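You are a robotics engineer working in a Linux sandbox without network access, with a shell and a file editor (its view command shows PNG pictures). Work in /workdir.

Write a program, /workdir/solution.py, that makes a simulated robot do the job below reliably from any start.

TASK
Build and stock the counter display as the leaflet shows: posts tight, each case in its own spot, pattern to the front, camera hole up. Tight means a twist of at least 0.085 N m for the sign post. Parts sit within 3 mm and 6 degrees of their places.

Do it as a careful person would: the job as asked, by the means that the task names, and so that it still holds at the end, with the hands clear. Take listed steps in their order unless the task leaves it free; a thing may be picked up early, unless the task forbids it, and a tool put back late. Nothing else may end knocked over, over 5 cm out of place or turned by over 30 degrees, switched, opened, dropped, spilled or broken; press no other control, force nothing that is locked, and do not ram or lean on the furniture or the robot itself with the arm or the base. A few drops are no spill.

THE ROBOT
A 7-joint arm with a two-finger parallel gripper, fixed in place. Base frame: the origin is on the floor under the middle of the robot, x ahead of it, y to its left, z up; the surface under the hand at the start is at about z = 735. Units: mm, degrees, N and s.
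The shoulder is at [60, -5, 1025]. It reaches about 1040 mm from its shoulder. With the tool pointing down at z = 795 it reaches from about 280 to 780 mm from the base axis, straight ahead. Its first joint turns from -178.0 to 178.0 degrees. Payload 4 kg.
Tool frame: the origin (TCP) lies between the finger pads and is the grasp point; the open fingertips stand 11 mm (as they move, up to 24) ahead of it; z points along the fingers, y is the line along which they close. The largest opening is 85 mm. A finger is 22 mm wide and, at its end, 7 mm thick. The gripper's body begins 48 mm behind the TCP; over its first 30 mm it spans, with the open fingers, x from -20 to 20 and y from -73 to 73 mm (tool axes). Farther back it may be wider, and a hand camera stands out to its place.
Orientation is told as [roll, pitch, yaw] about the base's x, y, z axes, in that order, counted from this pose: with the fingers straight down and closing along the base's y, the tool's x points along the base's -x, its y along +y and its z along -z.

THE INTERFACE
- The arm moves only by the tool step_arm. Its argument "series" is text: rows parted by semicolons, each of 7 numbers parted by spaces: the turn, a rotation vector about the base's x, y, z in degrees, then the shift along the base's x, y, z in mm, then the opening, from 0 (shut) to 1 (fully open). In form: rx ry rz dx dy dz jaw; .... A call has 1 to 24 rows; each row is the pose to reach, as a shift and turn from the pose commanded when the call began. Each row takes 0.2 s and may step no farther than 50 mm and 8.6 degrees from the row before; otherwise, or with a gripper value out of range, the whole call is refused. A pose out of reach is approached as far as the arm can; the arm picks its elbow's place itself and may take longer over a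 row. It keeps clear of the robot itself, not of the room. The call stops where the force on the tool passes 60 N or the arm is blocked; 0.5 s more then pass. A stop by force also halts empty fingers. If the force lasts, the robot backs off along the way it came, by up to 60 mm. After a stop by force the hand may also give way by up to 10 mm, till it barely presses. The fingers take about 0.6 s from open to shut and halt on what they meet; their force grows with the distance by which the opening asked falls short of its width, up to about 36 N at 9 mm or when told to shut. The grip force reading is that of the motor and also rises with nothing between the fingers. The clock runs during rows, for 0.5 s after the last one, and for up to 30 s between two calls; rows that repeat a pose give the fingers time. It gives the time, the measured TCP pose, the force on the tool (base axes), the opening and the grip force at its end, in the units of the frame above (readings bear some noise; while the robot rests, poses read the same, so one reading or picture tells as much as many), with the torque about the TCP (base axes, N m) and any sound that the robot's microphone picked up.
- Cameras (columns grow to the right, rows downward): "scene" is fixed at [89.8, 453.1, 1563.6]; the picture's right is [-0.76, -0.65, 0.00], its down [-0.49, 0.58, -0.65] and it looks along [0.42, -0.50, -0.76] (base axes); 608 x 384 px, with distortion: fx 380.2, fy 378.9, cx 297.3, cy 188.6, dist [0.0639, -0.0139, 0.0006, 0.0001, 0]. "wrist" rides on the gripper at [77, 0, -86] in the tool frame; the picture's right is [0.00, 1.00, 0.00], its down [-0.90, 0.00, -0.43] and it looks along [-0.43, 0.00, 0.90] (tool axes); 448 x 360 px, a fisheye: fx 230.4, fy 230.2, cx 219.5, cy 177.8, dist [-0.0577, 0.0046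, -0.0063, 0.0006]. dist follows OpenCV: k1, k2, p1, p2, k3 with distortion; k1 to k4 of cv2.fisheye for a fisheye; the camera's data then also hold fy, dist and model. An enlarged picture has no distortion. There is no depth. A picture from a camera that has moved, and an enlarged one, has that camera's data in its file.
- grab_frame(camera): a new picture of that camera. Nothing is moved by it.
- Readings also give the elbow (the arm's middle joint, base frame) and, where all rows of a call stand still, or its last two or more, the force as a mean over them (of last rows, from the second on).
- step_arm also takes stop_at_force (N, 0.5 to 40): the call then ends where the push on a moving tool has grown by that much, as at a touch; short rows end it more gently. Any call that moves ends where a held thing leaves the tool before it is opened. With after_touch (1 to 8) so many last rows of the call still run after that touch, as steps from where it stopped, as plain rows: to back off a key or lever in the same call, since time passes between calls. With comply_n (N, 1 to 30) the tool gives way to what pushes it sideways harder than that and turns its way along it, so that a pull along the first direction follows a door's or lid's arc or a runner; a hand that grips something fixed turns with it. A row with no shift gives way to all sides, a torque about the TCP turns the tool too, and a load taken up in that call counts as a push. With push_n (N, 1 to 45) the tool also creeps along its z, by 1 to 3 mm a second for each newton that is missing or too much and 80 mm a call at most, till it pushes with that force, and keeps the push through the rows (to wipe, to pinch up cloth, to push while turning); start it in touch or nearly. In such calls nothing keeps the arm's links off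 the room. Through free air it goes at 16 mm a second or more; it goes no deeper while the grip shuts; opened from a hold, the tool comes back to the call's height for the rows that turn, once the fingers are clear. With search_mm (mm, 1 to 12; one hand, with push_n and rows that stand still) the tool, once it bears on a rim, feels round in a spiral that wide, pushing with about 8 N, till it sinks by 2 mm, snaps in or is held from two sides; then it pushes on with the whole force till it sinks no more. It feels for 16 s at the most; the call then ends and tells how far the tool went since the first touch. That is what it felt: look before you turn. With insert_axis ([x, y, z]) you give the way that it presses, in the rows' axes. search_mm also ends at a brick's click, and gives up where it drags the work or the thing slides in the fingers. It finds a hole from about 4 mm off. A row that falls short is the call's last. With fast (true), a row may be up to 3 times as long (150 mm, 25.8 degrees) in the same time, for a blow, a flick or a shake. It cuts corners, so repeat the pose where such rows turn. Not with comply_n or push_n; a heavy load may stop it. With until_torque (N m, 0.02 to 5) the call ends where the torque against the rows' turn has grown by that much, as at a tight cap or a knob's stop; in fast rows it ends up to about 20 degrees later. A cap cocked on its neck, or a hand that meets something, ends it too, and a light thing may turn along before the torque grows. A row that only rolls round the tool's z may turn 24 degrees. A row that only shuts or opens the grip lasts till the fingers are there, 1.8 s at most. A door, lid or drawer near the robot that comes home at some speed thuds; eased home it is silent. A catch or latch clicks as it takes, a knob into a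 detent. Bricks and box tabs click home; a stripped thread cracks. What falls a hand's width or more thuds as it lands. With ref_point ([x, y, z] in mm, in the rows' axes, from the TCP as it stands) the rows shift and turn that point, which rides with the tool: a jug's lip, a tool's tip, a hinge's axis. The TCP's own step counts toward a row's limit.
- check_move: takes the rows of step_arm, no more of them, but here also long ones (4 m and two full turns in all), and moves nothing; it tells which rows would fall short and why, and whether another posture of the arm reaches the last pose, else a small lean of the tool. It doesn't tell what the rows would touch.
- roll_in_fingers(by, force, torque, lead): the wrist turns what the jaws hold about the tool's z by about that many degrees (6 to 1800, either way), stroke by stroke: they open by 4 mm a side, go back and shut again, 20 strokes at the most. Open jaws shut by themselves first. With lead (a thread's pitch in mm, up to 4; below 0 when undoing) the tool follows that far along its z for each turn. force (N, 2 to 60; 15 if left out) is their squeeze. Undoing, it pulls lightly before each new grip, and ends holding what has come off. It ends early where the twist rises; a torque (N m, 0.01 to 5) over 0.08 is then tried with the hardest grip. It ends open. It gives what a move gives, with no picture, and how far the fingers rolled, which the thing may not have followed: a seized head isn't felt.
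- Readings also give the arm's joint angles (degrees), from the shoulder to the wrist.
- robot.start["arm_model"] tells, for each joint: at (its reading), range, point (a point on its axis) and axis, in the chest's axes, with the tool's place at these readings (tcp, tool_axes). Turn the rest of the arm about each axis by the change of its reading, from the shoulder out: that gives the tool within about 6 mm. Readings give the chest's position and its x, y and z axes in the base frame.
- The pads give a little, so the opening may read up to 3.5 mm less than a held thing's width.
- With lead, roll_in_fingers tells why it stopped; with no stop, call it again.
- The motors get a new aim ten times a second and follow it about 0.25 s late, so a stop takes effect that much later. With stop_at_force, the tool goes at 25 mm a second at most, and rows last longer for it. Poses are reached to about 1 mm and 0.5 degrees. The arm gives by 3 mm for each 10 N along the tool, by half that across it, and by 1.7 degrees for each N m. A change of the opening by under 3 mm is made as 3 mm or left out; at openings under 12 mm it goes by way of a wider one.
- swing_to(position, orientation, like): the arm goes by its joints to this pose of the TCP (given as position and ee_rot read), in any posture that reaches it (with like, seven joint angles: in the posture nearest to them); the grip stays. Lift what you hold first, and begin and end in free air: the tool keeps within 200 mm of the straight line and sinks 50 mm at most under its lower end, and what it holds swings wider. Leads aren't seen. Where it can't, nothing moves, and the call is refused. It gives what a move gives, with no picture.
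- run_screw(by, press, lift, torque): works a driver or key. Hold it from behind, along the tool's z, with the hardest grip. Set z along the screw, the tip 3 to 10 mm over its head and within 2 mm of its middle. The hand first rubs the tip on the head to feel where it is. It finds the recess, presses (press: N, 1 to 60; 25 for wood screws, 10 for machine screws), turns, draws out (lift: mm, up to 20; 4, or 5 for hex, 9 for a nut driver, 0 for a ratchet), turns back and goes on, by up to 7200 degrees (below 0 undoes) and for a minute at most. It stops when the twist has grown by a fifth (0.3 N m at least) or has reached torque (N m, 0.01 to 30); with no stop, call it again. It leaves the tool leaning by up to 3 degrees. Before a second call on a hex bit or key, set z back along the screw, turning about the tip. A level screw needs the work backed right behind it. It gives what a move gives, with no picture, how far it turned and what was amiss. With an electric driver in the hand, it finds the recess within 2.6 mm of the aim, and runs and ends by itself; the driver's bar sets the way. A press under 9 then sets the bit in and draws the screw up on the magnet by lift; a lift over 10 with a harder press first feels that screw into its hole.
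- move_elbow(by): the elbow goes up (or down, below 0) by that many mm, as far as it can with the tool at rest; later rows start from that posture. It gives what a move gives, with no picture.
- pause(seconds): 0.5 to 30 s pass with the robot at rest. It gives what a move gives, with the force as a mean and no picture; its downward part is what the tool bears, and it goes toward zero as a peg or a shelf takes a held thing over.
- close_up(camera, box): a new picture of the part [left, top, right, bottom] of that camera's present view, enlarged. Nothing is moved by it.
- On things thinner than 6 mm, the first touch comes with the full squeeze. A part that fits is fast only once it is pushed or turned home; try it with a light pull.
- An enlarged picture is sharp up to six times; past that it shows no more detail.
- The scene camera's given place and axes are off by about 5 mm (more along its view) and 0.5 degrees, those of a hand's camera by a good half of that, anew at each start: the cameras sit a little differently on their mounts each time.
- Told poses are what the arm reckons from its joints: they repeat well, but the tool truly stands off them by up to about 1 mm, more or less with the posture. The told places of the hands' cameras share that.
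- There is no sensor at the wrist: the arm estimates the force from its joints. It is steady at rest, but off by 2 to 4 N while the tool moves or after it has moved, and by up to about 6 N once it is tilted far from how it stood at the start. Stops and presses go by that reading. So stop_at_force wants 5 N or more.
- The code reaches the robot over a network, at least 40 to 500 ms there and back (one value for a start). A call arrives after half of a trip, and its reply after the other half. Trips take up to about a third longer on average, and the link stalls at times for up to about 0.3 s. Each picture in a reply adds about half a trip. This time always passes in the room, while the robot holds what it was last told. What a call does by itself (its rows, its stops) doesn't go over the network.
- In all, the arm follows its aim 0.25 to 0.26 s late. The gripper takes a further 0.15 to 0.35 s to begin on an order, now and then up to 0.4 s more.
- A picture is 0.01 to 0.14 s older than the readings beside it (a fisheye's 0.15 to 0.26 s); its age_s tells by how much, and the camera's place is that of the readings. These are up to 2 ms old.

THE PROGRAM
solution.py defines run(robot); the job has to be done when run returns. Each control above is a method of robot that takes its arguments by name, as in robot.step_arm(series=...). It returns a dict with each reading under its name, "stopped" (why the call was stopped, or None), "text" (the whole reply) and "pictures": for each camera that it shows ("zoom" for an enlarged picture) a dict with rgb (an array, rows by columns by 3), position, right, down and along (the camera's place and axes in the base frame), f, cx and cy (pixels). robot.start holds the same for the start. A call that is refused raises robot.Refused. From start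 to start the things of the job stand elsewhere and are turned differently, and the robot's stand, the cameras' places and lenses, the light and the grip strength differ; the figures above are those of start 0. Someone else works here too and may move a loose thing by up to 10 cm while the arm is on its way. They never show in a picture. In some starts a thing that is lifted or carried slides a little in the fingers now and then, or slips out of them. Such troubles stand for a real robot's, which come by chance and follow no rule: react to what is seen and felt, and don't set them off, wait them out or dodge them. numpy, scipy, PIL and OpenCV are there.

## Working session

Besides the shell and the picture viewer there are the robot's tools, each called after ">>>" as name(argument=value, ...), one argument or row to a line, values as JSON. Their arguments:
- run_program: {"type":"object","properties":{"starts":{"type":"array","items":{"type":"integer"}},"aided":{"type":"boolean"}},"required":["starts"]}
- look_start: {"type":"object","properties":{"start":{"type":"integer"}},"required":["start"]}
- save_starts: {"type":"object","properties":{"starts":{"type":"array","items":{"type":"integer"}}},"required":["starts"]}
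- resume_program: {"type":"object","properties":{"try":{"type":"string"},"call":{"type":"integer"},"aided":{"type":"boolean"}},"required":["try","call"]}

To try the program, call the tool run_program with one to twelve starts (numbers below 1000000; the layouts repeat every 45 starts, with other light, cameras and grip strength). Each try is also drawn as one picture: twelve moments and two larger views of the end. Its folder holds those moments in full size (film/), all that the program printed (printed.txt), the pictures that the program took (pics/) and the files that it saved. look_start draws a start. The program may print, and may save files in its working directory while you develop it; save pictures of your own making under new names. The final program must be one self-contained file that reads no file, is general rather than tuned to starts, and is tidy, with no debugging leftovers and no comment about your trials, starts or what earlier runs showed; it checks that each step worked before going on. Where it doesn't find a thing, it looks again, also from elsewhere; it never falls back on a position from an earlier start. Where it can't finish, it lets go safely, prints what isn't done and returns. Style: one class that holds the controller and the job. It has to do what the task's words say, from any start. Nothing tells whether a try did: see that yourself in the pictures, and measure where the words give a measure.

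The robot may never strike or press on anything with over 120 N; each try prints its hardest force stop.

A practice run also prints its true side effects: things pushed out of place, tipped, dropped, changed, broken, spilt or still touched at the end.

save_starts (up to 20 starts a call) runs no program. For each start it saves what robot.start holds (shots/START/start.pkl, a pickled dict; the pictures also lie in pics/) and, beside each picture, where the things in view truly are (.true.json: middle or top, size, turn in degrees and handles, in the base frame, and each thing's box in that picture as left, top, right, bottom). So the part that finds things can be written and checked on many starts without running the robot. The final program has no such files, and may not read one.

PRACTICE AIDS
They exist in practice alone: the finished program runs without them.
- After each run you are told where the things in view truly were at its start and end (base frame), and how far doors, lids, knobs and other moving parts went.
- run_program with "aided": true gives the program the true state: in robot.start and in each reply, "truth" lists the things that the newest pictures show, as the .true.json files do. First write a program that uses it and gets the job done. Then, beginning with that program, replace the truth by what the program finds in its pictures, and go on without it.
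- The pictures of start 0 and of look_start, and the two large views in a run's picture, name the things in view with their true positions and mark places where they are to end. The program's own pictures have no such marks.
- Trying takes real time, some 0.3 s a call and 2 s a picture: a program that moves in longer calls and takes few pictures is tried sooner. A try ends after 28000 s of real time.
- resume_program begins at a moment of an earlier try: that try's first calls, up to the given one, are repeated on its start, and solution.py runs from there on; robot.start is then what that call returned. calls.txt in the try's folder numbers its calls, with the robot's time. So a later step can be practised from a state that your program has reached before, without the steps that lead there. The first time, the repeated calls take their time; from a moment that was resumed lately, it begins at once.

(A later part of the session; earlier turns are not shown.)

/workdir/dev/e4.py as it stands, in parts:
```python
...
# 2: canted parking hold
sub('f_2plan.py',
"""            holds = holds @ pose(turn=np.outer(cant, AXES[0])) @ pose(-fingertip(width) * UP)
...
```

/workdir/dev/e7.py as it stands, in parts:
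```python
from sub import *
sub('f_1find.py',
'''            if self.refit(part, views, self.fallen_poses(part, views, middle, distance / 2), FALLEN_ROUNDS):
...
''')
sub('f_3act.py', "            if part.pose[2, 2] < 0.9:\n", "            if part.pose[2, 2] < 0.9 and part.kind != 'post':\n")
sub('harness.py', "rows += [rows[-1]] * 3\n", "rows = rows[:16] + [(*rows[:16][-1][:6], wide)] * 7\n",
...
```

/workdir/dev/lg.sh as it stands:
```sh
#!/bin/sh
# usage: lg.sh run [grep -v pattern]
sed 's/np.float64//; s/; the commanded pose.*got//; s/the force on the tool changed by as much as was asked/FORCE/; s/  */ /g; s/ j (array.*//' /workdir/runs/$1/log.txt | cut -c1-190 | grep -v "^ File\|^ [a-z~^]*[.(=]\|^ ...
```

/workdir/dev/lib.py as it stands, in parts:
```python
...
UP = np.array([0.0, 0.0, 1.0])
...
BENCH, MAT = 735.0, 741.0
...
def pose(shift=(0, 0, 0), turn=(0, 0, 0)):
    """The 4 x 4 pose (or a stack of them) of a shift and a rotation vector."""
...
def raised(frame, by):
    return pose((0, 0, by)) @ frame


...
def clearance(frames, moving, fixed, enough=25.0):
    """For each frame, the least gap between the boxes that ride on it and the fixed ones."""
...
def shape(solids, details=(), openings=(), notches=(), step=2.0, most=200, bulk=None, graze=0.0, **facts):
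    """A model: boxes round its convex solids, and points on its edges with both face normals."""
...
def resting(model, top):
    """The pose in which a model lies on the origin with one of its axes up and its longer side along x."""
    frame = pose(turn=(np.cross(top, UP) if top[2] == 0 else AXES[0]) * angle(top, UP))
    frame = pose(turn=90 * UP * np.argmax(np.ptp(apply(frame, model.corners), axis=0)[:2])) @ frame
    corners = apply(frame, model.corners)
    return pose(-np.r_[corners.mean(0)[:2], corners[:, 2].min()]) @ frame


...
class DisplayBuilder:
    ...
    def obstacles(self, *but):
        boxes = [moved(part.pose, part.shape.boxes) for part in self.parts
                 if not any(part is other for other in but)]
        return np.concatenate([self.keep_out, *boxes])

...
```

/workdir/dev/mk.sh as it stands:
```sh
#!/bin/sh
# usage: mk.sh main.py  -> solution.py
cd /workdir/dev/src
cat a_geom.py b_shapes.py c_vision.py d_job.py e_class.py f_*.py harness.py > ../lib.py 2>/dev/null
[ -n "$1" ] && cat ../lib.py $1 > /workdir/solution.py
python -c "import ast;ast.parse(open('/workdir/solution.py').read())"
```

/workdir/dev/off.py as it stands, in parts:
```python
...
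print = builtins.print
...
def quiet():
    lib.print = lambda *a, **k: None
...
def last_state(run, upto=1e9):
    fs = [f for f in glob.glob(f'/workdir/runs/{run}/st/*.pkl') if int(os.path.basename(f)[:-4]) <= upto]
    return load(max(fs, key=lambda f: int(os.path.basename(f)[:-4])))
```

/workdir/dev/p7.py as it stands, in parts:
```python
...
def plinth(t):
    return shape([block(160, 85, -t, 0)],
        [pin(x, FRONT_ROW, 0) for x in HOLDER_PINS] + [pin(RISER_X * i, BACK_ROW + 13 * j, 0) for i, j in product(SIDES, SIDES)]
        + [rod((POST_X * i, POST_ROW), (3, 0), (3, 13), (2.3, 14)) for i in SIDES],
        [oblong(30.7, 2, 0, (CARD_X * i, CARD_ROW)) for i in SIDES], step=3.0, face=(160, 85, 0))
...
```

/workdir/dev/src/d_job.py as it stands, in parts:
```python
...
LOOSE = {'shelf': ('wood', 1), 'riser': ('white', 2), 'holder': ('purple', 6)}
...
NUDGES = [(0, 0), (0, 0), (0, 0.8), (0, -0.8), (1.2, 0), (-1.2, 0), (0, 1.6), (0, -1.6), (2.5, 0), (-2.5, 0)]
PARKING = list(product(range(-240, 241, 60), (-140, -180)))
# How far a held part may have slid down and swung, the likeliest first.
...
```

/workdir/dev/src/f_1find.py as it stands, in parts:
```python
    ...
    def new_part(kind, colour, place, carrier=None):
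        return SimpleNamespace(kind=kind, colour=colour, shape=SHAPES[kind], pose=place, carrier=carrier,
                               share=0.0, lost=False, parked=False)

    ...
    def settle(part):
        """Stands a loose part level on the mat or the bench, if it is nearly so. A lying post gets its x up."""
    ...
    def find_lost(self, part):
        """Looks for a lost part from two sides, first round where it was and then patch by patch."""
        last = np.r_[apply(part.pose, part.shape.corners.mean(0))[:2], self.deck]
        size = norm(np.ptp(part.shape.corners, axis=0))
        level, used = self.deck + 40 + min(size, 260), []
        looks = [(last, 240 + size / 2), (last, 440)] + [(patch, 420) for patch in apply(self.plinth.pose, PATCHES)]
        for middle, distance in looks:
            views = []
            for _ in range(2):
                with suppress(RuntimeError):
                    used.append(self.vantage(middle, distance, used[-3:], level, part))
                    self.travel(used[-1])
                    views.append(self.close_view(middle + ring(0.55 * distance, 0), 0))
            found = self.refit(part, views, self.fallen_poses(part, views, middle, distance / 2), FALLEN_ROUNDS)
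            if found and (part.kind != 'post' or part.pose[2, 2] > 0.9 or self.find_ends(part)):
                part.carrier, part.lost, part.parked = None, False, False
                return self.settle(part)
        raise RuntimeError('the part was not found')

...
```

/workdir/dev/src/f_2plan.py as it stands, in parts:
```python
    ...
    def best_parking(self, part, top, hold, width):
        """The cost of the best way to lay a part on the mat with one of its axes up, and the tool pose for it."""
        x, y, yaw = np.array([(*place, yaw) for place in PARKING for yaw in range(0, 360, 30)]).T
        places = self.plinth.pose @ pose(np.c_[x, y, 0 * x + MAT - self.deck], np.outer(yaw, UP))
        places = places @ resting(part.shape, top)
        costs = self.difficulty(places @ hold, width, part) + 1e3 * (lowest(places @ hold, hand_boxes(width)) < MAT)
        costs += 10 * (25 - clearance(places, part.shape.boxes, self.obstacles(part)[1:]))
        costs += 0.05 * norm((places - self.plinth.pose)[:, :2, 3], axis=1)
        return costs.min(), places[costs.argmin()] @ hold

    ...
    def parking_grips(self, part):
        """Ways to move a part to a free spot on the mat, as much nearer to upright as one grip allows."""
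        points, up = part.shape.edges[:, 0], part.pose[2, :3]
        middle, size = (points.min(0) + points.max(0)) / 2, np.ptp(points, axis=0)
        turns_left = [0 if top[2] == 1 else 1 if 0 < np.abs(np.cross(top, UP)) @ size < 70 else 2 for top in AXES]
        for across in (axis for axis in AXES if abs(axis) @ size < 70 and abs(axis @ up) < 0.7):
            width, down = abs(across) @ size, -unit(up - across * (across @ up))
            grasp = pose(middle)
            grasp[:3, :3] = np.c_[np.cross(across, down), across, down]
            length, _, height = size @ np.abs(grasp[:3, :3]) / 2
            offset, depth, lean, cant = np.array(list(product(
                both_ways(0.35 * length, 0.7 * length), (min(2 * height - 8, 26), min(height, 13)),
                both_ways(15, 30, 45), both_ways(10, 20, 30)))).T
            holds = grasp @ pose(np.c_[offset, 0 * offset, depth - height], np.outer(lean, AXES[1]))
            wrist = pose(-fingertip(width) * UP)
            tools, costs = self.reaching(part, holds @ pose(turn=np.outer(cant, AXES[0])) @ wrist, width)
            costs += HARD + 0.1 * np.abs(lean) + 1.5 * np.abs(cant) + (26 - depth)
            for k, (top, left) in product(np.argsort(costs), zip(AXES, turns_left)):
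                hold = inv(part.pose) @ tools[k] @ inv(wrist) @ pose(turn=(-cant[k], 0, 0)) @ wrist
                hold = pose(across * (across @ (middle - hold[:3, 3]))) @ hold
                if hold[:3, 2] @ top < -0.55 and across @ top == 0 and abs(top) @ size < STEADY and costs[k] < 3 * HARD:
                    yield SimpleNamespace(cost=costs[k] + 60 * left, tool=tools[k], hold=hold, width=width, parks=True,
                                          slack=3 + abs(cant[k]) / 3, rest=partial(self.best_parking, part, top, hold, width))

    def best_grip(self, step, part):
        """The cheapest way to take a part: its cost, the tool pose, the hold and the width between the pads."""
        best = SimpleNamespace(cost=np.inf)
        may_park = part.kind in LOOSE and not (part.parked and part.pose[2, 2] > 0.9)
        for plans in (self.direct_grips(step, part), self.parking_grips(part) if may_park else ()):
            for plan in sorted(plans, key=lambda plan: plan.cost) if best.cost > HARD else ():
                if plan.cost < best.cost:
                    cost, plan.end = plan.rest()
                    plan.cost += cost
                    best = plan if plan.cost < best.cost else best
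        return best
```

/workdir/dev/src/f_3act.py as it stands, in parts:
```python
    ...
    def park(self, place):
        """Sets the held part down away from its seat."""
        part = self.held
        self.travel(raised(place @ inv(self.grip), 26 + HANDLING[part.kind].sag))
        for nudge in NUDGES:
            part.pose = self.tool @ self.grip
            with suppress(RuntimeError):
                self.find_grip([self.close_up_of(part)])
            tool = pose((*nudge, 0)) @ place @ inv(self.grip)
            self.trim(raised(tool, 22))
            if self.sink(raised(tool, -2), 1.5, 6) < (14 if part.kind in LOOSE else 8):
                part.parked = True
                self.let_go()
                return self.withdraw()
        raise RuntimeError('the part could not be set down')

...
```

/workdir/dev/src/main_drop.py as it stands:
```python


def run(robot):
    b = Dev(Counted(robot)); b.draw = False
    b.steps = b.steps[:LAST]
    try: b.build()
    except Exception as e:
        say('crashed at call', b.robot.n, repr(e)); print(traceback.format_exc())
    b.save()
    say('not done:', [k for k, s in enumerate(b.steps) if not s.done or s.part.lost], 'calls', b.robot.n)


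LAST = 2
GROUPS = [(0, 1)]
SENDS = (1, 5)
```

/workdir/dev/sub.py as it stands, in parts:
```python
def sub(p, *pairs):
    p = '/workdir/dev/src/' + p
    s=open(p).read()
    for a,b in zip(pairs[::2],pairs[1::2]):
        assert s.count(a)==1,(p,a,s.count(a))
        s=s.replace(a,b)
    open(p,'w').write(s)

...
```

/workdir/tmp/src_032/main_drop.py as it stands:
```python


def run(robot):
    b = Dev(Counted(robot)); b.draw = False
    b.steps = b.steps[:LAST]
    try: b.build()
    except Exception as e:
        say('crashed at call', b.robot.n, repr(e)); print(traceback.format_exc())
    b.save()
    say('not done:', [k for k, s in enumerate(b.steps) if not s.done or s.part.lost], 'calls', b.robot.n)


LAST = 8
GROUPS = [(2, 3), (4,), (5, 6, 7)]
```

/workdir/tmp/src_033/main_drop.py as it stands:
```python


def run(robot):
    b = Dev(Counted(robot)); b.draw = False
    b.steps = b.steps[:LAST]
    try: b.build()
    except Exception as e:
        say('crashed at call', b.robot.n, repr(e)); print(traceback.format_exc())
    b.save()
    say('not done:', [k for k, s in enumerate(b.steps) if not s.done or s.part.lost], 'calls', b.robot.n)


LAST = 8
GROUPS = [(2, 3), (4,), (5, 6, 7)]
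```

View /workdir/tmp/m.png

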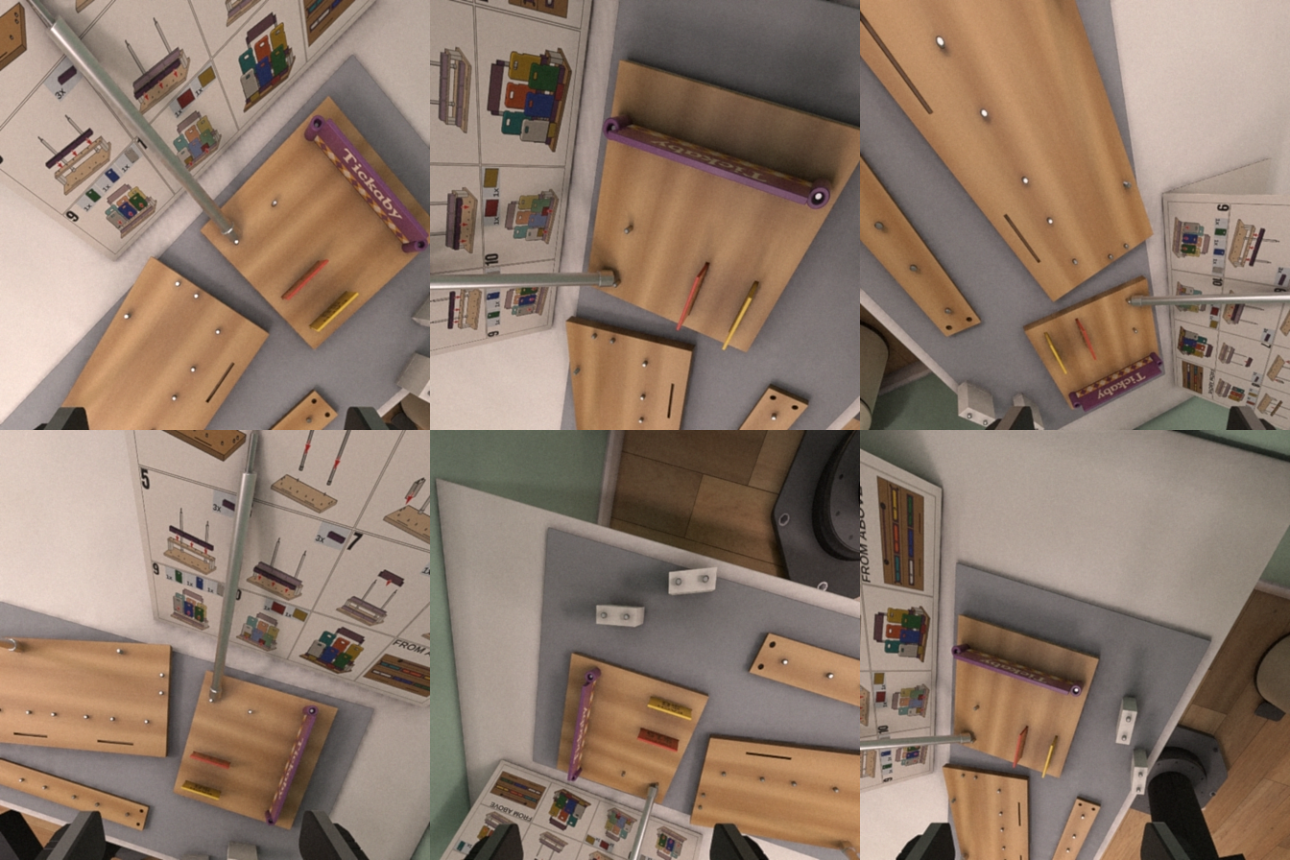

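```bash
cd /workdir/dev; cat > e8.py <<'EOF'
from sub import *
sub('f_2plan.py',
'''        """The cost of the best way to lay a part on the mat with one of its axes up, and the tool pose for it."""
        x, y, yaw = np.array([(*place, yaw) for place in PARKING for yaw in range(0, 360, 30)]).T
        places = self.plinth.pose @ pose(np.c_[x, y, 0 * x + MAT - self.deck], np.outer(yaw, UP))
        places = places @ resting(part.shape, top)
''',
'''        """The cost of the best way to lay a part aside with one of its axes up, and the tool pose for it.

        A post is laid along the plinth, where the hand has room to lean either way.
        """
        spots = product(*PARKING, [MAT - self.deck]) if part.kind != 'post' else [(0, 0, 0)]
        spots = np.array([(*spot_, yaw) for spot_ in spots for yaw in range(0, 360, 30 if spot_[2] else 180)])
        places = self.plinth.pose @ pose(spots[:, :3], spots[:, 3:] * UP) @ resting(part.shape, top)
''',
'''        costs += 10 * (25 - clearance(places, part.shape.boxes, self.obstacles(part)[1:]))
''',
'''        costs += 10 * (25 - clearance(raised(places, 25 * (part.kind == 'post')), part.shape.boxes, self.obstacles(part)[1:]))
''',
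'''        may_park = part.kind in LOOSE and not (part.parked and part.pose[2, 2] > 0.9)
''',
'''        upright = part.pose[2, 2] > 0.9
        may_park = (part.kind in LOOSE or part.kind == 'post' and not upright) and part.parked < (1 if upright else 4)
''',
'''"""Ways to move a part to a free spot on the mat, as much nearer to upright as one grip allows."""''',
'''"""Ways to move a part to a free spot, as much nearer to upright as one grip allows."""''')
sub('d_job.py', "PARKING = list(product(range(-240, 241, 60), (-140, -180)))", "PARKING = range(-240, 241, 60), (-140, -180)")
sub('f_1find.py', "lost=False, parked=False", "lost=False, parked=0", "part.parked = None, False, False", "part.parked = None, False, 0")
sub('f_3act.py', "part.parked = True", "part.parked += 1", "(14 if part.kind in LOOSE else 8)", "(8 if part.kind in ('case', 'card', 'sign') else 14)")
EOF
python e8.py; ./mk.sh main_drop.py; cat > t37.py <<'EOF'
from off import *
quiet()
for a in sys.argv[1:]:
    run,call=a.split(':'); b=last_state(run,int(call)); b.misses=[]
    step=next(s for s in b.steps if not s.done); part=step.part; part.lost=False; part.carrier=None; b.settle(part)
    p=b.best_grip(step,part)
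    print(a,part.kind,(inv(b.plinth.pose)@part.pose)[:3,3].round(),(inv(b.plinth.pose)@part.pose)[:3,2].round(2),'cost %.0f'%p.cost,p.parks,p.hold[:3,3].round(),p.hold[:3,2].round(2))
    if p.parks:
        part.pose=p.end@inv(p.hold); part.parked=1; print('  parked',(inv(b.plinth.pose)@part.pose)[:3,3].round(),part.pose[2,:3].round(2)); p=b.best_grip(step,part); print('  then %.0f'%p.cost,p.parks,p.hold[:3,3].round(),p.hold[:3,2].round(2))
EOF
ls ../runs/037_start8/st | sort -n | tr '\n' ' '; python t37.py 037_start8:110 033_start1:297
```

```text
29.pkl 65.pkl 87.pkl 91.pkl 105.pkl 111.pkl 125.pkl 131.pkl 145.pkl 151.pkl 166.pkl 172.pkl 187.pkl 193.pkl 215.pkl 221.pkl 037_start8:110 post [87. 64.  9.] [ 0.02 -1.   -0.  ] cost 240 True [ 24.   0. 136.] [-1.  0.  0.]
  parked [-128.    0.    9.] [ 1. -0. -0.]
  then 40 False [ 18.  -0. 154.] [-0.71  0.   -0.71]
033_start1:297 post [79. 51. 12.] [ 0.04 -1.   -0.02] cost 55 False [24. -9. 94.] [-0.61  0.35 -0.71]
```

```bash
cd /workdir/dev; python - <<'EOF'
s=open('src/main_drop.py').read()
s=s[:s.index('LAST = 2')]+"LAST = 11\nGROUPS = [(2, 3), (5, 6), (7,), (8,), (9,), (10,)]\nSENDS = (1, 6)\n"
open('src/main_drop.py','w').write(s)
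EOF
./mk.sh main_drop.py
```

```text
(no output)
```

>>> run_program(
  starts=[0,2,8,16,17,18],
)

```text
start 0: the program ran to its end; ended at 2258 s after 891 calls; force stops 0; side effects: none; picture: runs/038_start0/film.png
truly, at the start (base frame, mm): display plinth middle [475.0, -95.0, 756.0], turned -90.0 degrees; white riser middle [285.0, -403.0, 774.0], turned -167.0 degrees; white riser middle [270.0, -295.0, 774.0], turned -40.0 degrees; display shelf middle [320.0, -95.0, 749.0], turned -90.0 degrees; header sign middle [485.0, -450.0, 782.0], turned 0.0 degrees; yellow price card middle [410.0, -335.0, 770.0], turned -90.0 degrees; red offer card middle [460.0, -335.0, 770.0], turned -90.0 degrees; purple case holder middle [305.0, 145.0, 754.0], turned -90.0 degrees; teal wave phone case middle [453.0, 280.0, 822.0], turned -90.0 degrees; purple case holder middle [355.0, 145.0, 754.0], turned -90.0 degrees; orange dotted phone case middle [303.0, 280.0, 822.0], turned -90.0 degrees; purple case holder middle [405.0, 145.0, 754.0], turned -90.0 degrees; yellow star phone case middle [503.0, 280.0, 822.0], turned -90.0 degrees; purple case holder middle [466.0, 127.0, 754.0], turned 95.0 degrees; white heart phone case middle [353.0, 280.0, 822.0], turned -90.0 degrees; purple case holder middle [707.0, -73.0, 748.0], turned 80.0 degrees
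truly, at the end (base frame, mm): display plinth middle [476.0, -95.0, 756.0], turned -90.0 degrees; white riser middle [506.0, -245.0, 792.0], turned -90.0 degrees; white riser middle [503.0, 56.0, 792.0], turned -90.0 degrees; display shelf middle [505.0, -95.0, 827.0], turned 91.0 degrees; header sign middle [485.0, -450.0, 782.0], turned 0.0 degrees; yellow price card middle [408.0, -335.0, 770.0], turned -90.0 degrees; red offer card middle [460.0, -335.0, 770.0], turned -90.0 degrees; purple case holder middle [447.0, -195.0, 772.0], turned -89.0 degrees; teal wave phone case middle [453.0, 280.0, 822.0], turned -90.0 degrees; purple case holder middle [446.0, -95.0, 772.0], turned 90.0 degrees; orange dotted phone case middle [303.0, 280.0, 822.0], turned -90.0 degrees; purple case holder middle [506.0, -195.0, 842.0], turned -90.0 degrees; yellow star phone case middle [503.0, 280.0, 822.0], turned -90.0 degrees; purple case holder middle [445.0, 5.0, 772.0], turned -90.0 degrees; white heart phone case middle [353.0, 280.0, 822.0], turned -90.0 degrees; purple case holder middle [505.0, -95.0, 842.0], turned -90.0 degrees
1 post [91] caught 11
2 riser [128] DROP riser: the part slipped out
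2 riser [138] found [  41. -128.   -8.] up [-0.06  0.92  0.39]
6 holder [296] DROP holder: the part slipped out
6 holder [311] found [-18.  72.  16.] up [ 0.   -1.   -0.07]
6 holder [338] cost 340 parks [357] caught 4 [366] cost 235 parks [393] cost 208 parks
7 holder [460] DROP holder: the part slipped out
7 holder [471] found [ 98. -55.   1.] up [-0.    0.01  1.  ]
7 holder [501] LEFT holder: the part slipped out
7 holder [510] found [212. -59.  11.] up [-0.01  1.   -0.  ]
7 holder [529] cost 281 parks holder: the part was not seen from close by
7 holder [571] found [ 103. -137.   -6.] up [-0.01 -1.    0.02]
7 holder [597] cost 235 parks [621] cost 166 parks
8 holder [685] DROP holder: the part slipped out
8 holder [695] found [-217.  -23.  -18.] up [0. 0. 1.]
9 holder [764] DROP holder: the part slipped out
9 holder [774] found [-173.  -99.  -18.] up [0. 0. 1.]
10 holder [854] DROP holder: the part slipped out
10 holder [864] found [100. -30.  -0.] up [ 0.   -0.03  1.  ]
not done: [] calls 891

start 2: the program ran to its end; ended at 2354 s after 909 calls; force stops 0; side effects: none; picture: runs/038_start2/film.png
truly, at the start (base frame, mm): display plinth middle [438.0, 375.0, 756.0], turned -45.0 degrees; white riser middle [457.0, 125.0, 774.0], turned -25.0 degrees; white riser middle [547.0, 16.0, 774.0], turned -38.0 degrees; display shelf middle [329.0, 265.0, 749.0], turned -45.0 degrees; header sign middle [697.0, 131.0, 782.0], turned 45.0 degrees; yellow price card middle [562.0, 159.0, 770.0], turned -45.0 degrees; red offer card middle [598.0, 194.0, 770.0], turned -45.0 degrees; purple case holder middle [148.0, 424.0, 754.0], turned -45.0 degrees; teal wave phone case middle [158.0, 624.0, 822.0], turned -45.0 degrees; purple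 case holder middle [184.0, 460.0, 754.0], turned -45.0 degrees; orange dotted phone case middle [51.0, 518.0, 822.0], turned -45.0 degrees; purple case holder middle [219.0, 495.0, 754.0], turned -45.0 degrees; yellow star phone case middle [193.0, 660.0, 822.0], turned -45.0 degrees; purple case holder middle [255.0, 530.0, 754.0], turned -45.0 degrees; white heart phone case middle [87.0, 553.0, 822.0], turned -45.0 degrees; purple case holder middle [349.0, 652.0, 753.0], turned -99.0 degrees
truly, at the end (base frame, mm): display plinth middle [439.0, 376.0, 756.0], turned -45.0 degrees; white riser middle [353.0, 502.0, 792.0], turned 135.0 degrees; white riser middle [566.0, 290.0, 792.0], turned -45.0 degrees; display shelf middle [459.0, 396.0, 827.0], turned -45.0 degrees; header sign middle [697.0, 131.0, 782.0], turned 45.0 degrees; yellow price card middle [562.0, 159.0, 770.0], turned -45.0 degrees; red offer card middle [598.0, 194.0, 770.0], turned -45.0 degrees; purple case holder middle [530.0, 325.0, 842.0], turned -44.0 degrees; teal wave phone case middle [158.0, 624.0, 822.0], turned -45.0 degrees; purple case holder middle [418.0, 354.0, 772.0], turned 135.0 degrees; orange dotted phone case middle [51.0, 518.0, 822.0], turned -45.0 degrees; purple case holder middle [347.0, 425.0, 772.0], turned -45.0 degrees; yellow star phone case middle [193.0, 660.0, 822.0], turned -45.0 degrees; purple case holder middle [459.0, 396.0, 842.0], turned -45.0 degrees; white heart phone case middle [87.0, 553.0, 822.0], turned -45.0 degrees; purple case holder middle [389.0, 466.0, 842.0], turned 135.0 degrees
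2 riser [118] slid [-0.5 -0.1 -5.4 -0.1  0.  -0. ]
3 riser [153] DROP
4 shelf [201] caught 4 [212] caught 4 [222] caught 3 shelf: the part does not sit right
4 shelf [243] found [ 1. 29. 64.] up [0.02 0.01 1.  ]
4 shelf [284] caught 4 shelf: the part does not sit right
4 shelf [304] found [ 2. 29. 63.] up [-0.02 -0.    1.  ]
4 shelf [340] caught 7 [350] caught 7 [360] caught 4 shelf: the part does not sit right
4 shelf [381] found [ 1. 29. 64.] up [-0.02  0.01  1.  ]
6 holder [475] DROP holder: the part slipped out
6 holder [486] found [-2. 27. 70.] up [-0. -0.  1.]
7 holder [505] DROP holder: the part slipped out
7 holder [517] found [99. 29. 76.] up [0.   0.48 0.88]
7 holder [536] cost 197 parks
8 holder [606] DROP holder: the part slipped out
8 holder [615] found [-101.  -30.    1.] up [-0.    0.01  1.  ]
9 holder [628] DROP holder: the part slipped out
9 holder [638] found [-199. -116.  -18.] up [0. 0. 1.]
10 holder [697] cost 182 parks [706] DROP holder: the part slipped out
10 holder [716] found [-12. 183. -13.] up [-0.01 -1.   -0.02]
10 holder [744] cost 288 parks [760] LEFT holder: the part slipped out
10 holder [769] found [   2. -156.   -3.] up [ 0.03  0.99 -0.16]
10 holder [795] cost 232 parks [823] cost 206 parks [843] caught 5
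not done: [] calls 909

start 8: the program ran to its end; ended at 1953 s after 752 calls; force stops 0; side effects: none; picture: runs/038_start8/film.png
truly, at the start (base frame, mm): display plinth middle [403.0, 410.0, 756.0], turned -45.0 degrees; white riser middle [452.0, 115.0, 774.0], turned 63.0 degrees; white riser middle [520.0, 110.0, 774.0], turned -59.0 degrees; display shelf middle [293.0, 301.0, 749.0], turned -45.0 degrees; header sign middle [661.0, 166.0, 782.0], turned 45.0 degrees; yellow price card middle [527.0, 194.0, 770.0], turned -45.0 degrees; red offer card middle [562.0, 230.0, 770.0], turned -45.0 degrees; purple case holder middle [113.0, 460.0, 754.0], turned -45.0 degrees; teal wave phone case middle [122.0, 660.0, 822.0], turned -45.0 degrees; purple case holder middle [148.0, 495.0, 754.0], turned -45.0 degrees; orange dotted phone case middle [16.0, 553.0, 822.0], turned -45.0 degrees; purple case holder middle [184.0, 530.0, 754.0], turned -45.0 degrees; yellow star phone case middle [158.0, 695.0, 822.0], turned -45.0 degrees; purple case holder middle [219.0, 566.0, 754.0], turned -45.0 degrees; white heart phone case middle [51.0, 589.0, 822.0], turned -45.0 degrees; purple case holder middle [413.0, 674.0, 748.0], turned 105.0 degrees
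truly, at the end (base frame, mm): display plinth middle [403.0, 411.0, 756.0], turned -45.0 degrees; white riser middle [317.0, 537.0, 792.0], turned 135.0 degrees; white riser middle [529.0, 324.0, 792.0], turned -45.0 degrees; display shelf middle [423.0, 430.0, 827.0], turned 135.0 degrees; header sign middle [661.0, 166.0, 782.0], turned 45.0 degrees; yellow price card middle [527.0, 194.0, 770.0], turned -45.0 degrees; red offer card middle [562.0, 230.0, 770.0], turned -45.0 degrees; purple case holder middle [311.0, 460.0, 772.0], turned 135.0 degrees; teal wave phone case middle [122.0, 660.0, 822.0], turned -45.0 degrees; purple case holder middle [493.0, 359.0, 842.0], turned 135.0 degrees; orange dotted phone case middle [16.0, 553.0, 822.0], turned -45.0 degrees; purple case holder middle [423.0, 430.0, 842.0], turned 135.0 degrees; yellow star phone case middle [158.0, 695.0, 822.0], turned -45.0 degrees; purple case holder middle [352.0, 501.0, 842.0], turned 135.0 degrees; white heart phone case middle [51.0, 589.0, 822.0], turned -45.0 degrees; purple case holder middle [382.0, 389.0, 772.0], turned -45.0 degrees
2 riser [113] DROP [119] caught 11 [123] slid [ -0.3   0.2 -10.4   0.3  -0.   -0.1]
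4 shelf [199] caught 3 shelf: the part does not sit right
4 shelf [221] found [-0. 27. 64.] up [-0.02  0.02  1.  ]
5 holder [285] DROP [292] caught 11 [296] slid [ -0.2   0.1 -11.3   0.2   0.    0.4]
7 holder [366] DROP holder: the part slipped out
7 holder [376] found [100. -54.   0.] up [ 0. -0.  1.]
8 holder [443] DROP holder: the part slipped out
8 holder [453] found [-100.  -30.   -0.] up [ 0. -0.  1.]
9 holder [468] DROP holder: the part slipped out
9 holder [477] found [-181.  195.  -24.] up [0. 0. 1.]
9 holder [510] LEFT holder: the part slipped out
9 holder [520] found [-42. 169.   2.] up [-0.  0. -1.]
9 holder [545] cost 251 parks [562] caught 3 [572] cost 161 parks
10 holder [650] DROP holder: the part slipped out
10 holder [663] found [-141.  123.  -18.] up [0. 0. 1.]
not done: [] calls 752

start 16: the program ran to its end; ended at 2032 s after 718 calls; force stops 0; side effects: none; picture: runs/038_start16/film.png
truly, at the start (base frame, mm): display plinth middle [439.0, 316.0, 756.0], turned -45.0 degrees; white riser middle [588.0, -30.0, 774.0], turned 71.0 degrees; white riser middle [529.0, -11.0, 774.0], turned 150.0 degrees; display shelf middle [329.0, 206.0, 749.0], turned -45.0 degrees; header sign middle [697.0, 71.0, 782.0], turned 45.0 degrees; yellow price card middle [562.0, 100.0, 770.0], turned -45.0 degrees; red offer card middle [598.0, 135.0, 770.0], turned -45.0 degrees; purple case holder middle [147.0, 346.0, 754.0], turned -56.0 degrees; teal wave phone case middle [159.0, 566.0, 822.0], turned -45.0 degrees; purple case holder middle [185.0, 401.0, 754.0], turned -45.0 degrees; orange dotted phone case middle [53.0, 460.0, 822.0], turned -45.0 degrees; purple case holder middle [228.0, 427.0, 754.0], turned 124.0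 degrees; yellow star phone case middle [195.0, 601.0, 822.0], turned -45.0 degrees; purple case holder middle [256.0, 472.0, 754.0], turned -45.0 degrees; white heart phone case middle [88.0, 495.0, 822.0], turned -45.0 degrees; purple case holder middle [429.0, 561.0, 751.0], turned 21.0 degrees
truly, at the end (base frame, mm): display plinth middle [440.0, 317.0, 756.0], turned -45.0 degrees; white riser middle [567.0, 232.0, 792.0], turned 136.0 degrees; white riser middle [352.0, 442.0, 792.0], turned -44.0 degrees; display shelf middle [459.0, 337.0, 827.0], turned 136.0 degrees; header sign middle [697.0, 71.0, 782.0], turned 45.0 degrees; yellow price card middle [562.0, 100.0, 770.0], turned -45.0 degrees; red offer card middle [598.0, 135.0, 770.0], turned -45.0 degrees; purple case holder middle [459.0, 337.0, 842.0], turned -44.0 degrees; teal wave phone case middle [159.0, 566.0, 822.0], turned -45.0 degrees; purple case holder middle [347.0, 366.0, 772.0], turned -45.0 degrees; orange dotted phone case middle [53.0, 460.0, 822.0], turned -45.0 degrees; purple case holder middle [419.0, 296.0, 772.0], turned 135.0 degrees; yellow star phone case middle [195.0, 601.0, 822.0], turned -45.0 degrees; purple case holder middle [531.0, 267.0, 842.0], turned -44.0 degrees; white heart phone case middle [88.0, 495.0, 822.0], turned -45.0 degrees; purple case holder middle [387.0, 407.0, 842.0], turned -45.0 degrees
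3 riser [151] DROP riser: the part slipped out
3 riser [161] found [ 349. -141.  -18.] up [0. 0. 1.]
6 holder [291] DROP holder: the part slipped out
6 holder [301] found [-229. -185.  -18.] up [0. 0. 1.]
7 holder [367] DROP holder: the part slipped out
7 holder [379] found [100.  29.  70.] up [-0.    0.01  1.  ]
8 holder [399] DROP holder: the part slipped out
8 holder [409] found [-171. -139.   -6.] up [-0.01 -1.    0.01]
8 holder [429] cost 255 parks [456] cost 207 parks [474] caught 5
9 holder [525] DROP holder: the part slipped out
9 holder [535] found [ -0. -30.   1.] up [-0.   -0.04  1.  ]
10 holder [560] DROP holder: the part slipped out
10 holder [570] found [  81. -159.   -6.] up [0.   1.   0.05]
10 holder [603] cost 232 parks [631] cost 207 parks [654] caught 6
not done: [] calls 718

start 17: the program ran to its end; ended at 1757 s after 755 calls; force stops 0; side effects: none; picture: runs/038_start17/film.png
truly, at the start (base frame, mm): display plinth middle [475.0, -95.0, 756.0], turned -90.0 degrees; white riser middle [272.0, -364.0, 774.0], turned -174.0 degrees; white riser middle [351.0, -363.0, 774.0], turned 164.0 degrees; display shelf middle [327.0, -124.0, 749.0], turned -97.0 degrees; header sign middle [485.0, -450.0, 782.0], turned 0.0 degrees; yellow price card middle [410.0, -335.0, 770.0], turned -90.0 degrees; red offer card middle [460.0, -335.0, 770.0], turned -90.0 degrees; purple case holder middle [305.0, 145.0, 754.0], turned -90.0 degrees; teal wave phone case middle [453.0, 280.0, 822.0], turned -90.0 degrees; purple case holder middle [355.0, 145.0, 754.0], turned -90.0 degrees; orange dotted phone case middle [303.0, 280.0, 822.0], turned -90.0 degrees; purple case holder middle [405.0, 145.0, 754.0], turned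 -90.0 degrees; yellow star phone case middle [503.0, 280.0, 822.0], turned -90.0 degrees; purple case holder middle [455.0, 145.0, 754.0], turned -90.0 degrees; white heart phone case middle [353.0, 280.0, 822.0], turned -90.0 degrees; purple case holder middle [682.0, 102.0, 748.0], turned 14.0 degrees
truly, at the end (base frame, mm): display plinth middle [476.0, -95.0, 756.0], turned -90.0 degrees; white riser middle [504.0, -246.0, 792.0], turned 90.0 degrees; white riser middle [503.0, 54.0, 792.0], turned 90.0 degrees; display shelf middle [504.0, -96.0, 827.0], turned 90.0 degrees; header sign middle [485.0, -450.0, 782.0], turned 0.0 degrees; yellow price card middle [410.0, -335.0, 770.0], turned -90.0 degrees; red offer card middle [460.0, -335.0, 770.0], turned -90.0 degrees; purple case holder middle [504.0, -96.0, 842.0], turned 90.0 degrees; teal wave phone case middle [453.0, 280.0, 822.0], turned -90.0 degrees; purple case holder middle [504.0, -196.0, 842.0], turned 90.0 degrees; orange dotted phone case middle [303.0, 280.0, 822.0], turned -90.0 degrees; purple case holder middle [446.0, 5.0, 772.0], turned 90.0 degrees; yellow star phone case middle [503.0, 280.0, 822.0], turned -90.0 degrees; purple case holder middle [446.0, -96.0, 772.0], turned 90.0 degrees; white heart phone case middle [353.0, 280.0, 822.0], turned -90.0 degrees; purple case holder middle [504.0, 4.0, 842.0], turned 90.0 degrees
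2 riser [117] LEFT riser: the part slipped out
2 riser [126] found [-153.  -35.   25.] up [ 1. -0. -0.]
2 riser [140] cost 202 parks [154] caught 3
3 riser [209] DROP riser: the part slipped out
3 riser [220] found [135.  -0.   2.] up [-0.01 -0.    1.  ]
5 holder [311] DROP holder: the part slipped out
5 holder [321] found [-199.  197.  -24.] up [0. 0. 1.]
7 holder [414] DROP holder: the part slipped out
7 holder [424] found [-139.  -78.    0.] up [-0.01 -0.    1.  ]
8 holder [486] DROP holder: the part slipped out
8 holder [496] found [-239.  -73.  -18.] up [0. 0. 1.]
9 holder [569] DROP holder: the part slipped out
9 holder [581] found [ -0. -30.  -0.] up [ 0. -0.  1.]
10 holder [599] DROP holder: the part slipped out
10 holder [612] found [ 45. 125.  16.] up [ 0.25 -0.17 -0.95]
10 holder [645] cost 270 parks [670] cost 166 parks
not done: [] calls 755

start 18: the program ran to its end; ended at 2355 s after 1059 calls; force stops 0; side effects: none; picture: runs/038_start18/film.png
truly, at the start (base frame, mm): display plinth middle [441.0, 383.0, 756.0], turned -45.0 degrees; white riser middle [467.0, 76.0, 774.0], turned -47.0 degrees; white riser middle [549.0, 68.0, 774.0], turned -25.0 degrees; display shelf middle [332.0, 273.0, 749.0], turned -45.0 degrees; header sign middle [700.0, 139.0, 782.0], turned 45.0 degrees; yellow price card middle [565.0, 167.0, 770.0], turned -45.0 degrees; red offer card middle [601.0, 203.0, 770.0], turned -45.0 degrees; purple case holder middle [151.0, 432.0, 754.0], turned -45.0 degrees; teal wave phone case middle [160.0, 632.0, 822.0], turned -45.0 degrees; purple case holder middle [186.0, 467.0, 754.0], turned -45.0 degrees; orange dotted phone case middle [54.0, 525.0, 822.0], turned -45.0 degrees; purple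 case holder middle [222.0, 502.0, 754.0], turned -45.0 degrees; yellow star phone case middle [195.0, 667.0, 822.0], turned -45.0 degrees; purple case holder middle [270.0, 561.0, 754.0], turned 69.0 degrees; white heart phone case middle [89.0, 561.0, 822.0], turned -45.0 degrees; purple case holder middle [569.0, 546.0, 748.0], turned -123.0 degrees
truly, at the end (base frame, mm): display plinth middle [443.0, 385.0, 756.0], turned -44.0 degrees; white riser middle [354.0, 510.0, 792.0], turned 136.0 degrees; white riser middle [570.0, 301.0, 792.0], turned -44.0 degrees; display shelf middle [462.0, 405.0, 827.0], turned 136.0 degrees; header sign middle [700.0, 139.0, 782.0], turned 45.0 degrees; yellow price card middle [565.0, 167.0, 770.0], turned -45.0 degrees; red offer card middle [601.0, 203.0, 770.0], turned -45.0 degrees; purple case holder middle [350.0, 434.0, 772.0], turned -44.0 degrees; teal wave phone case middle [160.0, 632.0, 822.0], turned -45.0 degrees; purple case holder middle [535.0, 336.0, 842.0], turned 135.0 degrees; orange dotted phone case middle [54.0, 525.0, 822.0], turned -45.0 degrees; purple case holder middle [422.0, 363.0, 772.0], turned 136.0 degrees; yellow star phone case middle [195.0, 667.0, 822.0], turned -45.0 degrees; purple case holder middle [390.0, 475.0, 842.0], turned -44.0 degrees; white heart phone case middle [89.0, 561.0, 822.0], turned -45.0 degrees; purple case holder middle [462.0, 405.0, 842.0], turned -44.0 degrees
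3 riser [149] DROP riser: the part slipped out
3 riser [160] found [ 259. -131.  -17.] up [0. 0. 1.]
3 riser [196] caught 6
4 shelf [243] caught 3 shelf: the part does not sit right
4 shelf [264] found [-0. 28. 64.] up [-0.03  0.01  1.  ]
5 holder [333] DROP holder: the part slipped out
5 holder [346] found [-101.  -60.    0.] up [ 0.   -0.02  1.  ]
7 holder holder: the fingers did not close on the part
7 holder [460] DROP holder: the part slipped out
7 holder [470] found [-94. -90.  -7.] up [0.01 1.   0.07]
7 holder [495] cost 313 parks [502] LEFT holder: the part slipped out
7 holder [512] found [ -99. -104.  -17.] up [ 0.   -0.15  0.99]
7 holder [532] cost 221 parks [551] caught 7
8 holder [604] DROP holder: the part slipped out
8 holder [614] found [-100.  -30.    1.] up [ 0.01 -0.    1.  ]
9 holder [628] DROP holder: the part slipped out
9 holder [638] found [-233.   17.  -18.] up [0. 0. 1.]
10 holder [697] cost 176 parks [712] DROP holder: the part slipped out
10 holder [722] found [-206. -126.   -6.] up [ 0.01 -1.    0.02]
10 holder [750] cost 234 parks [776] cost 206 parks [798] caught 52 [806] caught 40 [814] caught 32 [821] caught 26 [826] caught 27 [830] caught 22 [835] caught 23 [839] caught 23 [847] caught 29 [851] caught 19 holder: the part could not be set down
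10 holder holder: the part would not line up
10 holder holder: the part would not line up
10 holder holder: the part would not line up
10 holder holder: the part would not line up
10 holder holder: the part would not line up
9 holder [965] caught 44 [973] caught 30 [981] caught 22 [989] caught 27 [997] caught 20 [1005] caught 26 [1012] caught 15 [1016] caught 18 [1023] caught 8
not done: [10] calls 1059
```

```bash
cd /workdir/dev; ./lg.sh 038_start2 | awk '/=== step 2 /,/=== step 5 /' | grep -v "fit#.* plinth\|taken\|post\|=== step . riser white check" | grep "shelf\|sank\|let go\|inspected riser\|riser 0" | cut -c1-150 | head -70
```

```text
 [99] fit#111 riser 0.95 d=[-0.22 1.09 0.1 0.11 -0.29 0.41] -> [457.46 125.82 740.16 0.26 -0.2 65.28]
 [99] fit#112 riser 0.91 d=[ 0.5 -0.58 -0.04 -0.32 -0.22 0.08] -> [547.62 16.21 740.7 -0.19 -0.35 51.93]
 [100] fit#113 riser 0.96 d=[-0.47 0.02 0.76 -0.07 -0.06 -0.27] -> [457.22 125.08 740.92 -0.03 -0.09 65.02]
 sank, left 0.1 F [1.2, -0.6, 0.4]
 [117] fit#114 riser 0.98 d=[ 0.08 0.57 5.38 -0.06 0.01 -0.03] -> [ 351.66 503.48 789.74 -0.31 0.29 -134.67]
 [120] fit#116 riser 0.99 d=[-0.37 0.23 0.45 0.08 0. -0.05] -> [ 352.01 501.92 769.39 0.21 0.1 -134.62]
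 sank, left 0.5 F [0.7, -0.8, 0.3]
 let go at [-150.27 28.28 0.91 0.14 -0.48 -90.07] F [0.7, -0.8, 0.3]
 [131] fit#119 riser 0.96 d=[ 0.5 -0.36 0.1 0. 0. 0.12] -> [352.54 501.86 758.64 0.01 0.01 45.42]
 inspected riser [ 0.5 -0.36 0.1 0. 0. 0.12] on plinth [-150.04 28.5 0.1 0. 0.01 90.12]
 [136] fit#120 riser 0.96 d=[ 0.88 1.25 0.99 0.53 -0.37 -0.46] -> [546.77 17.7 741.69 0.66 -0.1 51.47]
 [137] fit#121 riser 0.97 d=[-0.62 -0.55 -0.56 0.04 -0.1 0.48] -> [547.02 16.23 741.13 0.08 -0.08 51.95]
 sank, left -0.0 F [0.6, -0.3, 0.4]
 [148] fit#122 riser 0.89 d=[ 0.03 0.13 -0.26 -0.39 0. 0.05] -> [566.75 289.37 795.79 -0.41 -0.06 45.25]
 [151] fit#124 riser 0.90 d=[-0.1 0.14 0.12 -0.03 -0. 0.07] -> [565.27 290.74 769.76 0. -0.33 45.68]
 sank, left -0.4 F [1.3, 1.9, 26.4]
 let go at [150.3 29.47 -0.01 0.77 -1.11 90.02] F [1.3, 1.9, 26.4]
 [166] fit#127 riser 0.97 d=[-0.9 -0.33 0.23 0. -0. 0.25] -> [564.65 289.6 758.76 -0. -0. 45.67]
 inspected riser [-0.9 -0.33 0.23 0. -0. 0.25] on plinth [150.73 27.1 0.23 0.01 0. 90.25]
=== step 4 shelf wood install
 [172] fit#128 shelf 0.23 d=[ 1.36 3.09 -0.89 -0.01 -0.37 0.79] -> [326.26 264.7 740.12 0.43 -0.19 136.01]
 [172] fit#129 shelf 0.56 d=[ 0.75 -0.45 -0.18 -0. 0.2 1.11] -> [323.09 232.22 740.82 -0.24 0.1 136.11]
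 [172] fit#130 shelf 0.40 d=[ 1.3 -7.31 0.91 0.02 -0.2 -2.46] -> [406.16 341.94 741.91 0.23 -0.08 130.04]
 [172] fit#131 shelf 0.00 d=[-0. 0. 0. 0. 0. 0.] -> [441.19 350.06 741. 0. 0. 117.5 ]
 [172] fit#132 shelf 0.52 d=[ 3.27 -5.13 1.95 0.02 -0.12 0.48] -> [437.92 398.75 742.95 0.14 -0.05 120.48]
 [174] fit#133 shelf 0.46 d=[ 3.04 -2.09 0.01 0.01 0.01 0.4 ] -> [534.5 193.46 741.01 -0.01 0.01 135.4 ]
 [174] fit#134 shelf 0.52 d=[-0.82 6.7 0.12 -0. -0.01 3.4 ] -> [560.59 163.09 741.12 0.01 -0.01 133.4 ]
 [174] fit#135 shelf 0.39 d=[-2.64 -2.95 0.6 0. -0.06 1.85] -> [ 299.27 -107.52 741.6 0.02 -0.06 44.35]
 [174] fit#136 shelf 0.35 d=[-0.51 6.99 -0.38 -0.01 -0.02 3.28] -> [600.33 202.02 740.62 0.02 -0.02 145.78]
 [176] fit#137 shelf 0.90 d=[ 1.28 0.76 -0.66 0.02 0. 1.07] -> [301.77 252.39 740.34 0.01 0.02 136.07]
 [176] fit#138 shelf 0.69 d=[-0.59 5.35 0.2 -0.03 0.06 1.26] -> [397.42 329.13 741.2 -0.08 -0.01 136.26]
 [176] fit#139 shelf 0.90 d=[ 0.01 8.58 1.5 -0.03 0.8 2.91] -> [419.95 354.96 742.5 -0.95 0.38 135.41]
 [176] fit#140 shelf 0.80 d=[ 7.87 -2.41 -0.82 0.01 -0.25 0.44] -> [488.42 419.89 740.18 0.3 -0.11 135.44]
 [180] fit#141 shelf 0.98 d=[ 0.12 -0.37 -0.02 -0.02 0.25 -0.01] -> [301.94 252.74 740.32 -0.3 0.1 136.07]
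 [181] fit#142 shelf 0.87 d=[ 0.02 -0.33 0.73 -0.04 0.08 0.04] -> [302.11 253.01 741.05 -0.11 -0.01 136.1 ]
 take shelf wood hold [ -2.28 0. 24.57 -0. -6. 180. ] cost 1.5 tool [303.75 251.44 765.62 4.16 4.32 -43.9 ]
 sank, left -0.4 F [0.2, -0.4, 1.0]
 [194] fit#143 shelf 0.82 d=[-0.59 0.4 2.82 0.03 0. -0.07] -> [456.98 395.8 852.19 0.17 -0.18 -44.7 ]
 [195] fit#145 riser 0.00 d=[ 0. -0. 0. 0. -0. -0.] -> [352.4 501.72 758.53 0. 0.01 45.48]
 [195] fit#146 riser 0.00 d=[ 0. -0. 0. -0. -0. -0.] -> [565.45 289.41 758.65 0.01 0. 45.62]
 lined up shelf end [0. 0. 0.4 0. 0. 0. ] grip [ -2.34 0.41 27.11 -0.03 -5.9 179.92] [59.1, 43.0, 19.9, 76.4, -8.4, 62.2, -85.2]
 [197] fit#147 shelf 0.82 d=[-0.11 0.01 0.31 -0.02 -0.02 -0. ] -> [458.67 395.69 829.16 0.03 0.34 -44.63]
 [198] fit#149 riser 0.00 d=[-0. 0. 0. -0. -0. 0.] -> [352.35 501.95 758.9 -0. 0.01 45.49]
 [198] fit#150 riser 0.00 d=[ 0. 0. 0. 0. -0. 0.] -> [565.43 289.67 759.04 0. 0. 45.62]
 sank, left 4.1 F [1.1, 0.9, 0.3]
 [204] fit#151 shelf 0.74 d=[-0.22 0.03 0.09 0.04 -0.02 -0.24] -> [458.73 396.38 855.36 -0.1 -0.03 -44.49]
 [205] fit#153 riser 0.00 d=[-0. 0. 0. -0. 0. 0.] -> [352.18 502.08 758.67 0. 0.01 45.48]
 [205] fit#154 riser 0.00 d=[ 0. -0. -0. -0. -0. -0.] -> [565.23 289.77 758.8 0.01 0. 45.62]
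 lined up shelf end [0. 0. 0.4 0. 0. 0. ] grip [ -2.05 0.46 27.54 -0.05 -5.94 179.68] [58.8, 43.3, 19.8, 75.2, -8.3, 63.5, -85.2]
 [207] fit#155 shelf 0.79 d=[ 0.14 -0.07 -0. 0.03 -0.03 0.1 ] -> [458.97 396.14 829.76 0.35 0.15 -45.06]
 [208] fit#157 riser 0.00 d=[ 0. -0. 0. 0. -0. 0.] -> [352.49 501.81 758.73 -0. 0.01 45.46]
 [208] fit#158 riser 0.00 d=[ 0. -0. 0. -0. -0. -0.] -> [565.46 289.42 758.88 -0. -0. 45.6 ]
 sank, left 4.0 F [0.5, -1.0, -0.9]
 [215] fit#159 shelf 0.71 d=[-0.1 -0.07 0.07 0. -0.02 -0.08] -> [458.77 395.57 855.79 -0.05 0.01 -44.51]
 [216] fit#161 riser 0.00 d=[ 0. 0. 0. 0. -0. 0.] -> [352.23 502.02 758.72 0. 0.01 45.47]
 [216] fit#162 riser 0.00 d=[ 0. -0. 0. 0. -0. -0.] -> [565.22 289.63 758.84 0.01 0. 45.6 ]
 lined up shelf end [0. 0. 0.4 0. 0. 0. ] grip [ -2.45 0.25 27.92 0.25 -7.33 179.91] [58.7, 43.1, 19.7, 75.3, -8.2, 63.5, -85.2]
 [218] fit#163 shelf 0.89 d=[-0.03 0.04 0.01 -0.08 -0. 0.01] -> [460.1 397.33 829.85 0.24 0.16 -44.79]
 [219] fit#165 riser 0.00 d=[-0. 0. 0. -0. -0. 0.] -> [352.29 501.83 758.7 0. 0. 45.49]
 [219] fit#166 riser 0.00 d=[-0. -0. 0. -0. 0. -0.] -> [565.36 289.53 758.84 0. -0. 45.62]
 sank, left 3.4 F [0.3, -0.9, 0.4]
 let go at [ 0.58 28.83 63.75 -0.34 0.24 -0.72] F [0.3, -0.9, 0.4]
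 [228] fit#168 shelf 0.64 d=[ 0.27 0.79 0.21 -0. -0. -0.35] -> [460.01 396.22 818.68 -0. 0. -45.25]
 [228] fit#169 shelf 0.89 d=[-0.03 0.77 4.28 -0.03 0.72 -0.38] -> [459.79 396.42 822.75 0.25 0.7 -45.28]
 [232] fit#170 shelf 0.66 d=[ 0.37 1.48 0.21 0. 0. -0.51] -> [460.57 396.64 818.68 0. 0. -45.41]
 [232] fit#171 shelf 0.83 d=[ 0.06 1.18 3.91 0.02 0.88 -0.44] -> [460.13 396.65 822.38 0.37 0.83 -45.35]
 [234] fit#172 shelf 0.65 d=[ 0.86 2.08 0.34 0. 0.01 -0.52] -> [461.34 396.72 818.81 0.01 0.01 -45.42]
 [234] fit#173 shelf 0.92 d=[ 0.41 1.56 3.75 0.08 1.26 -0.38] -> [460.66 396.67 822.22 0.57 1.16 -45.28]
 inspected shelf [ 0.41 1.56 3.75 0.08 1.26 -0.38] on plinth [ 0.77 29.37 63.75 0.08 1.26 -0.62]
shelf: the part does not sit right
```

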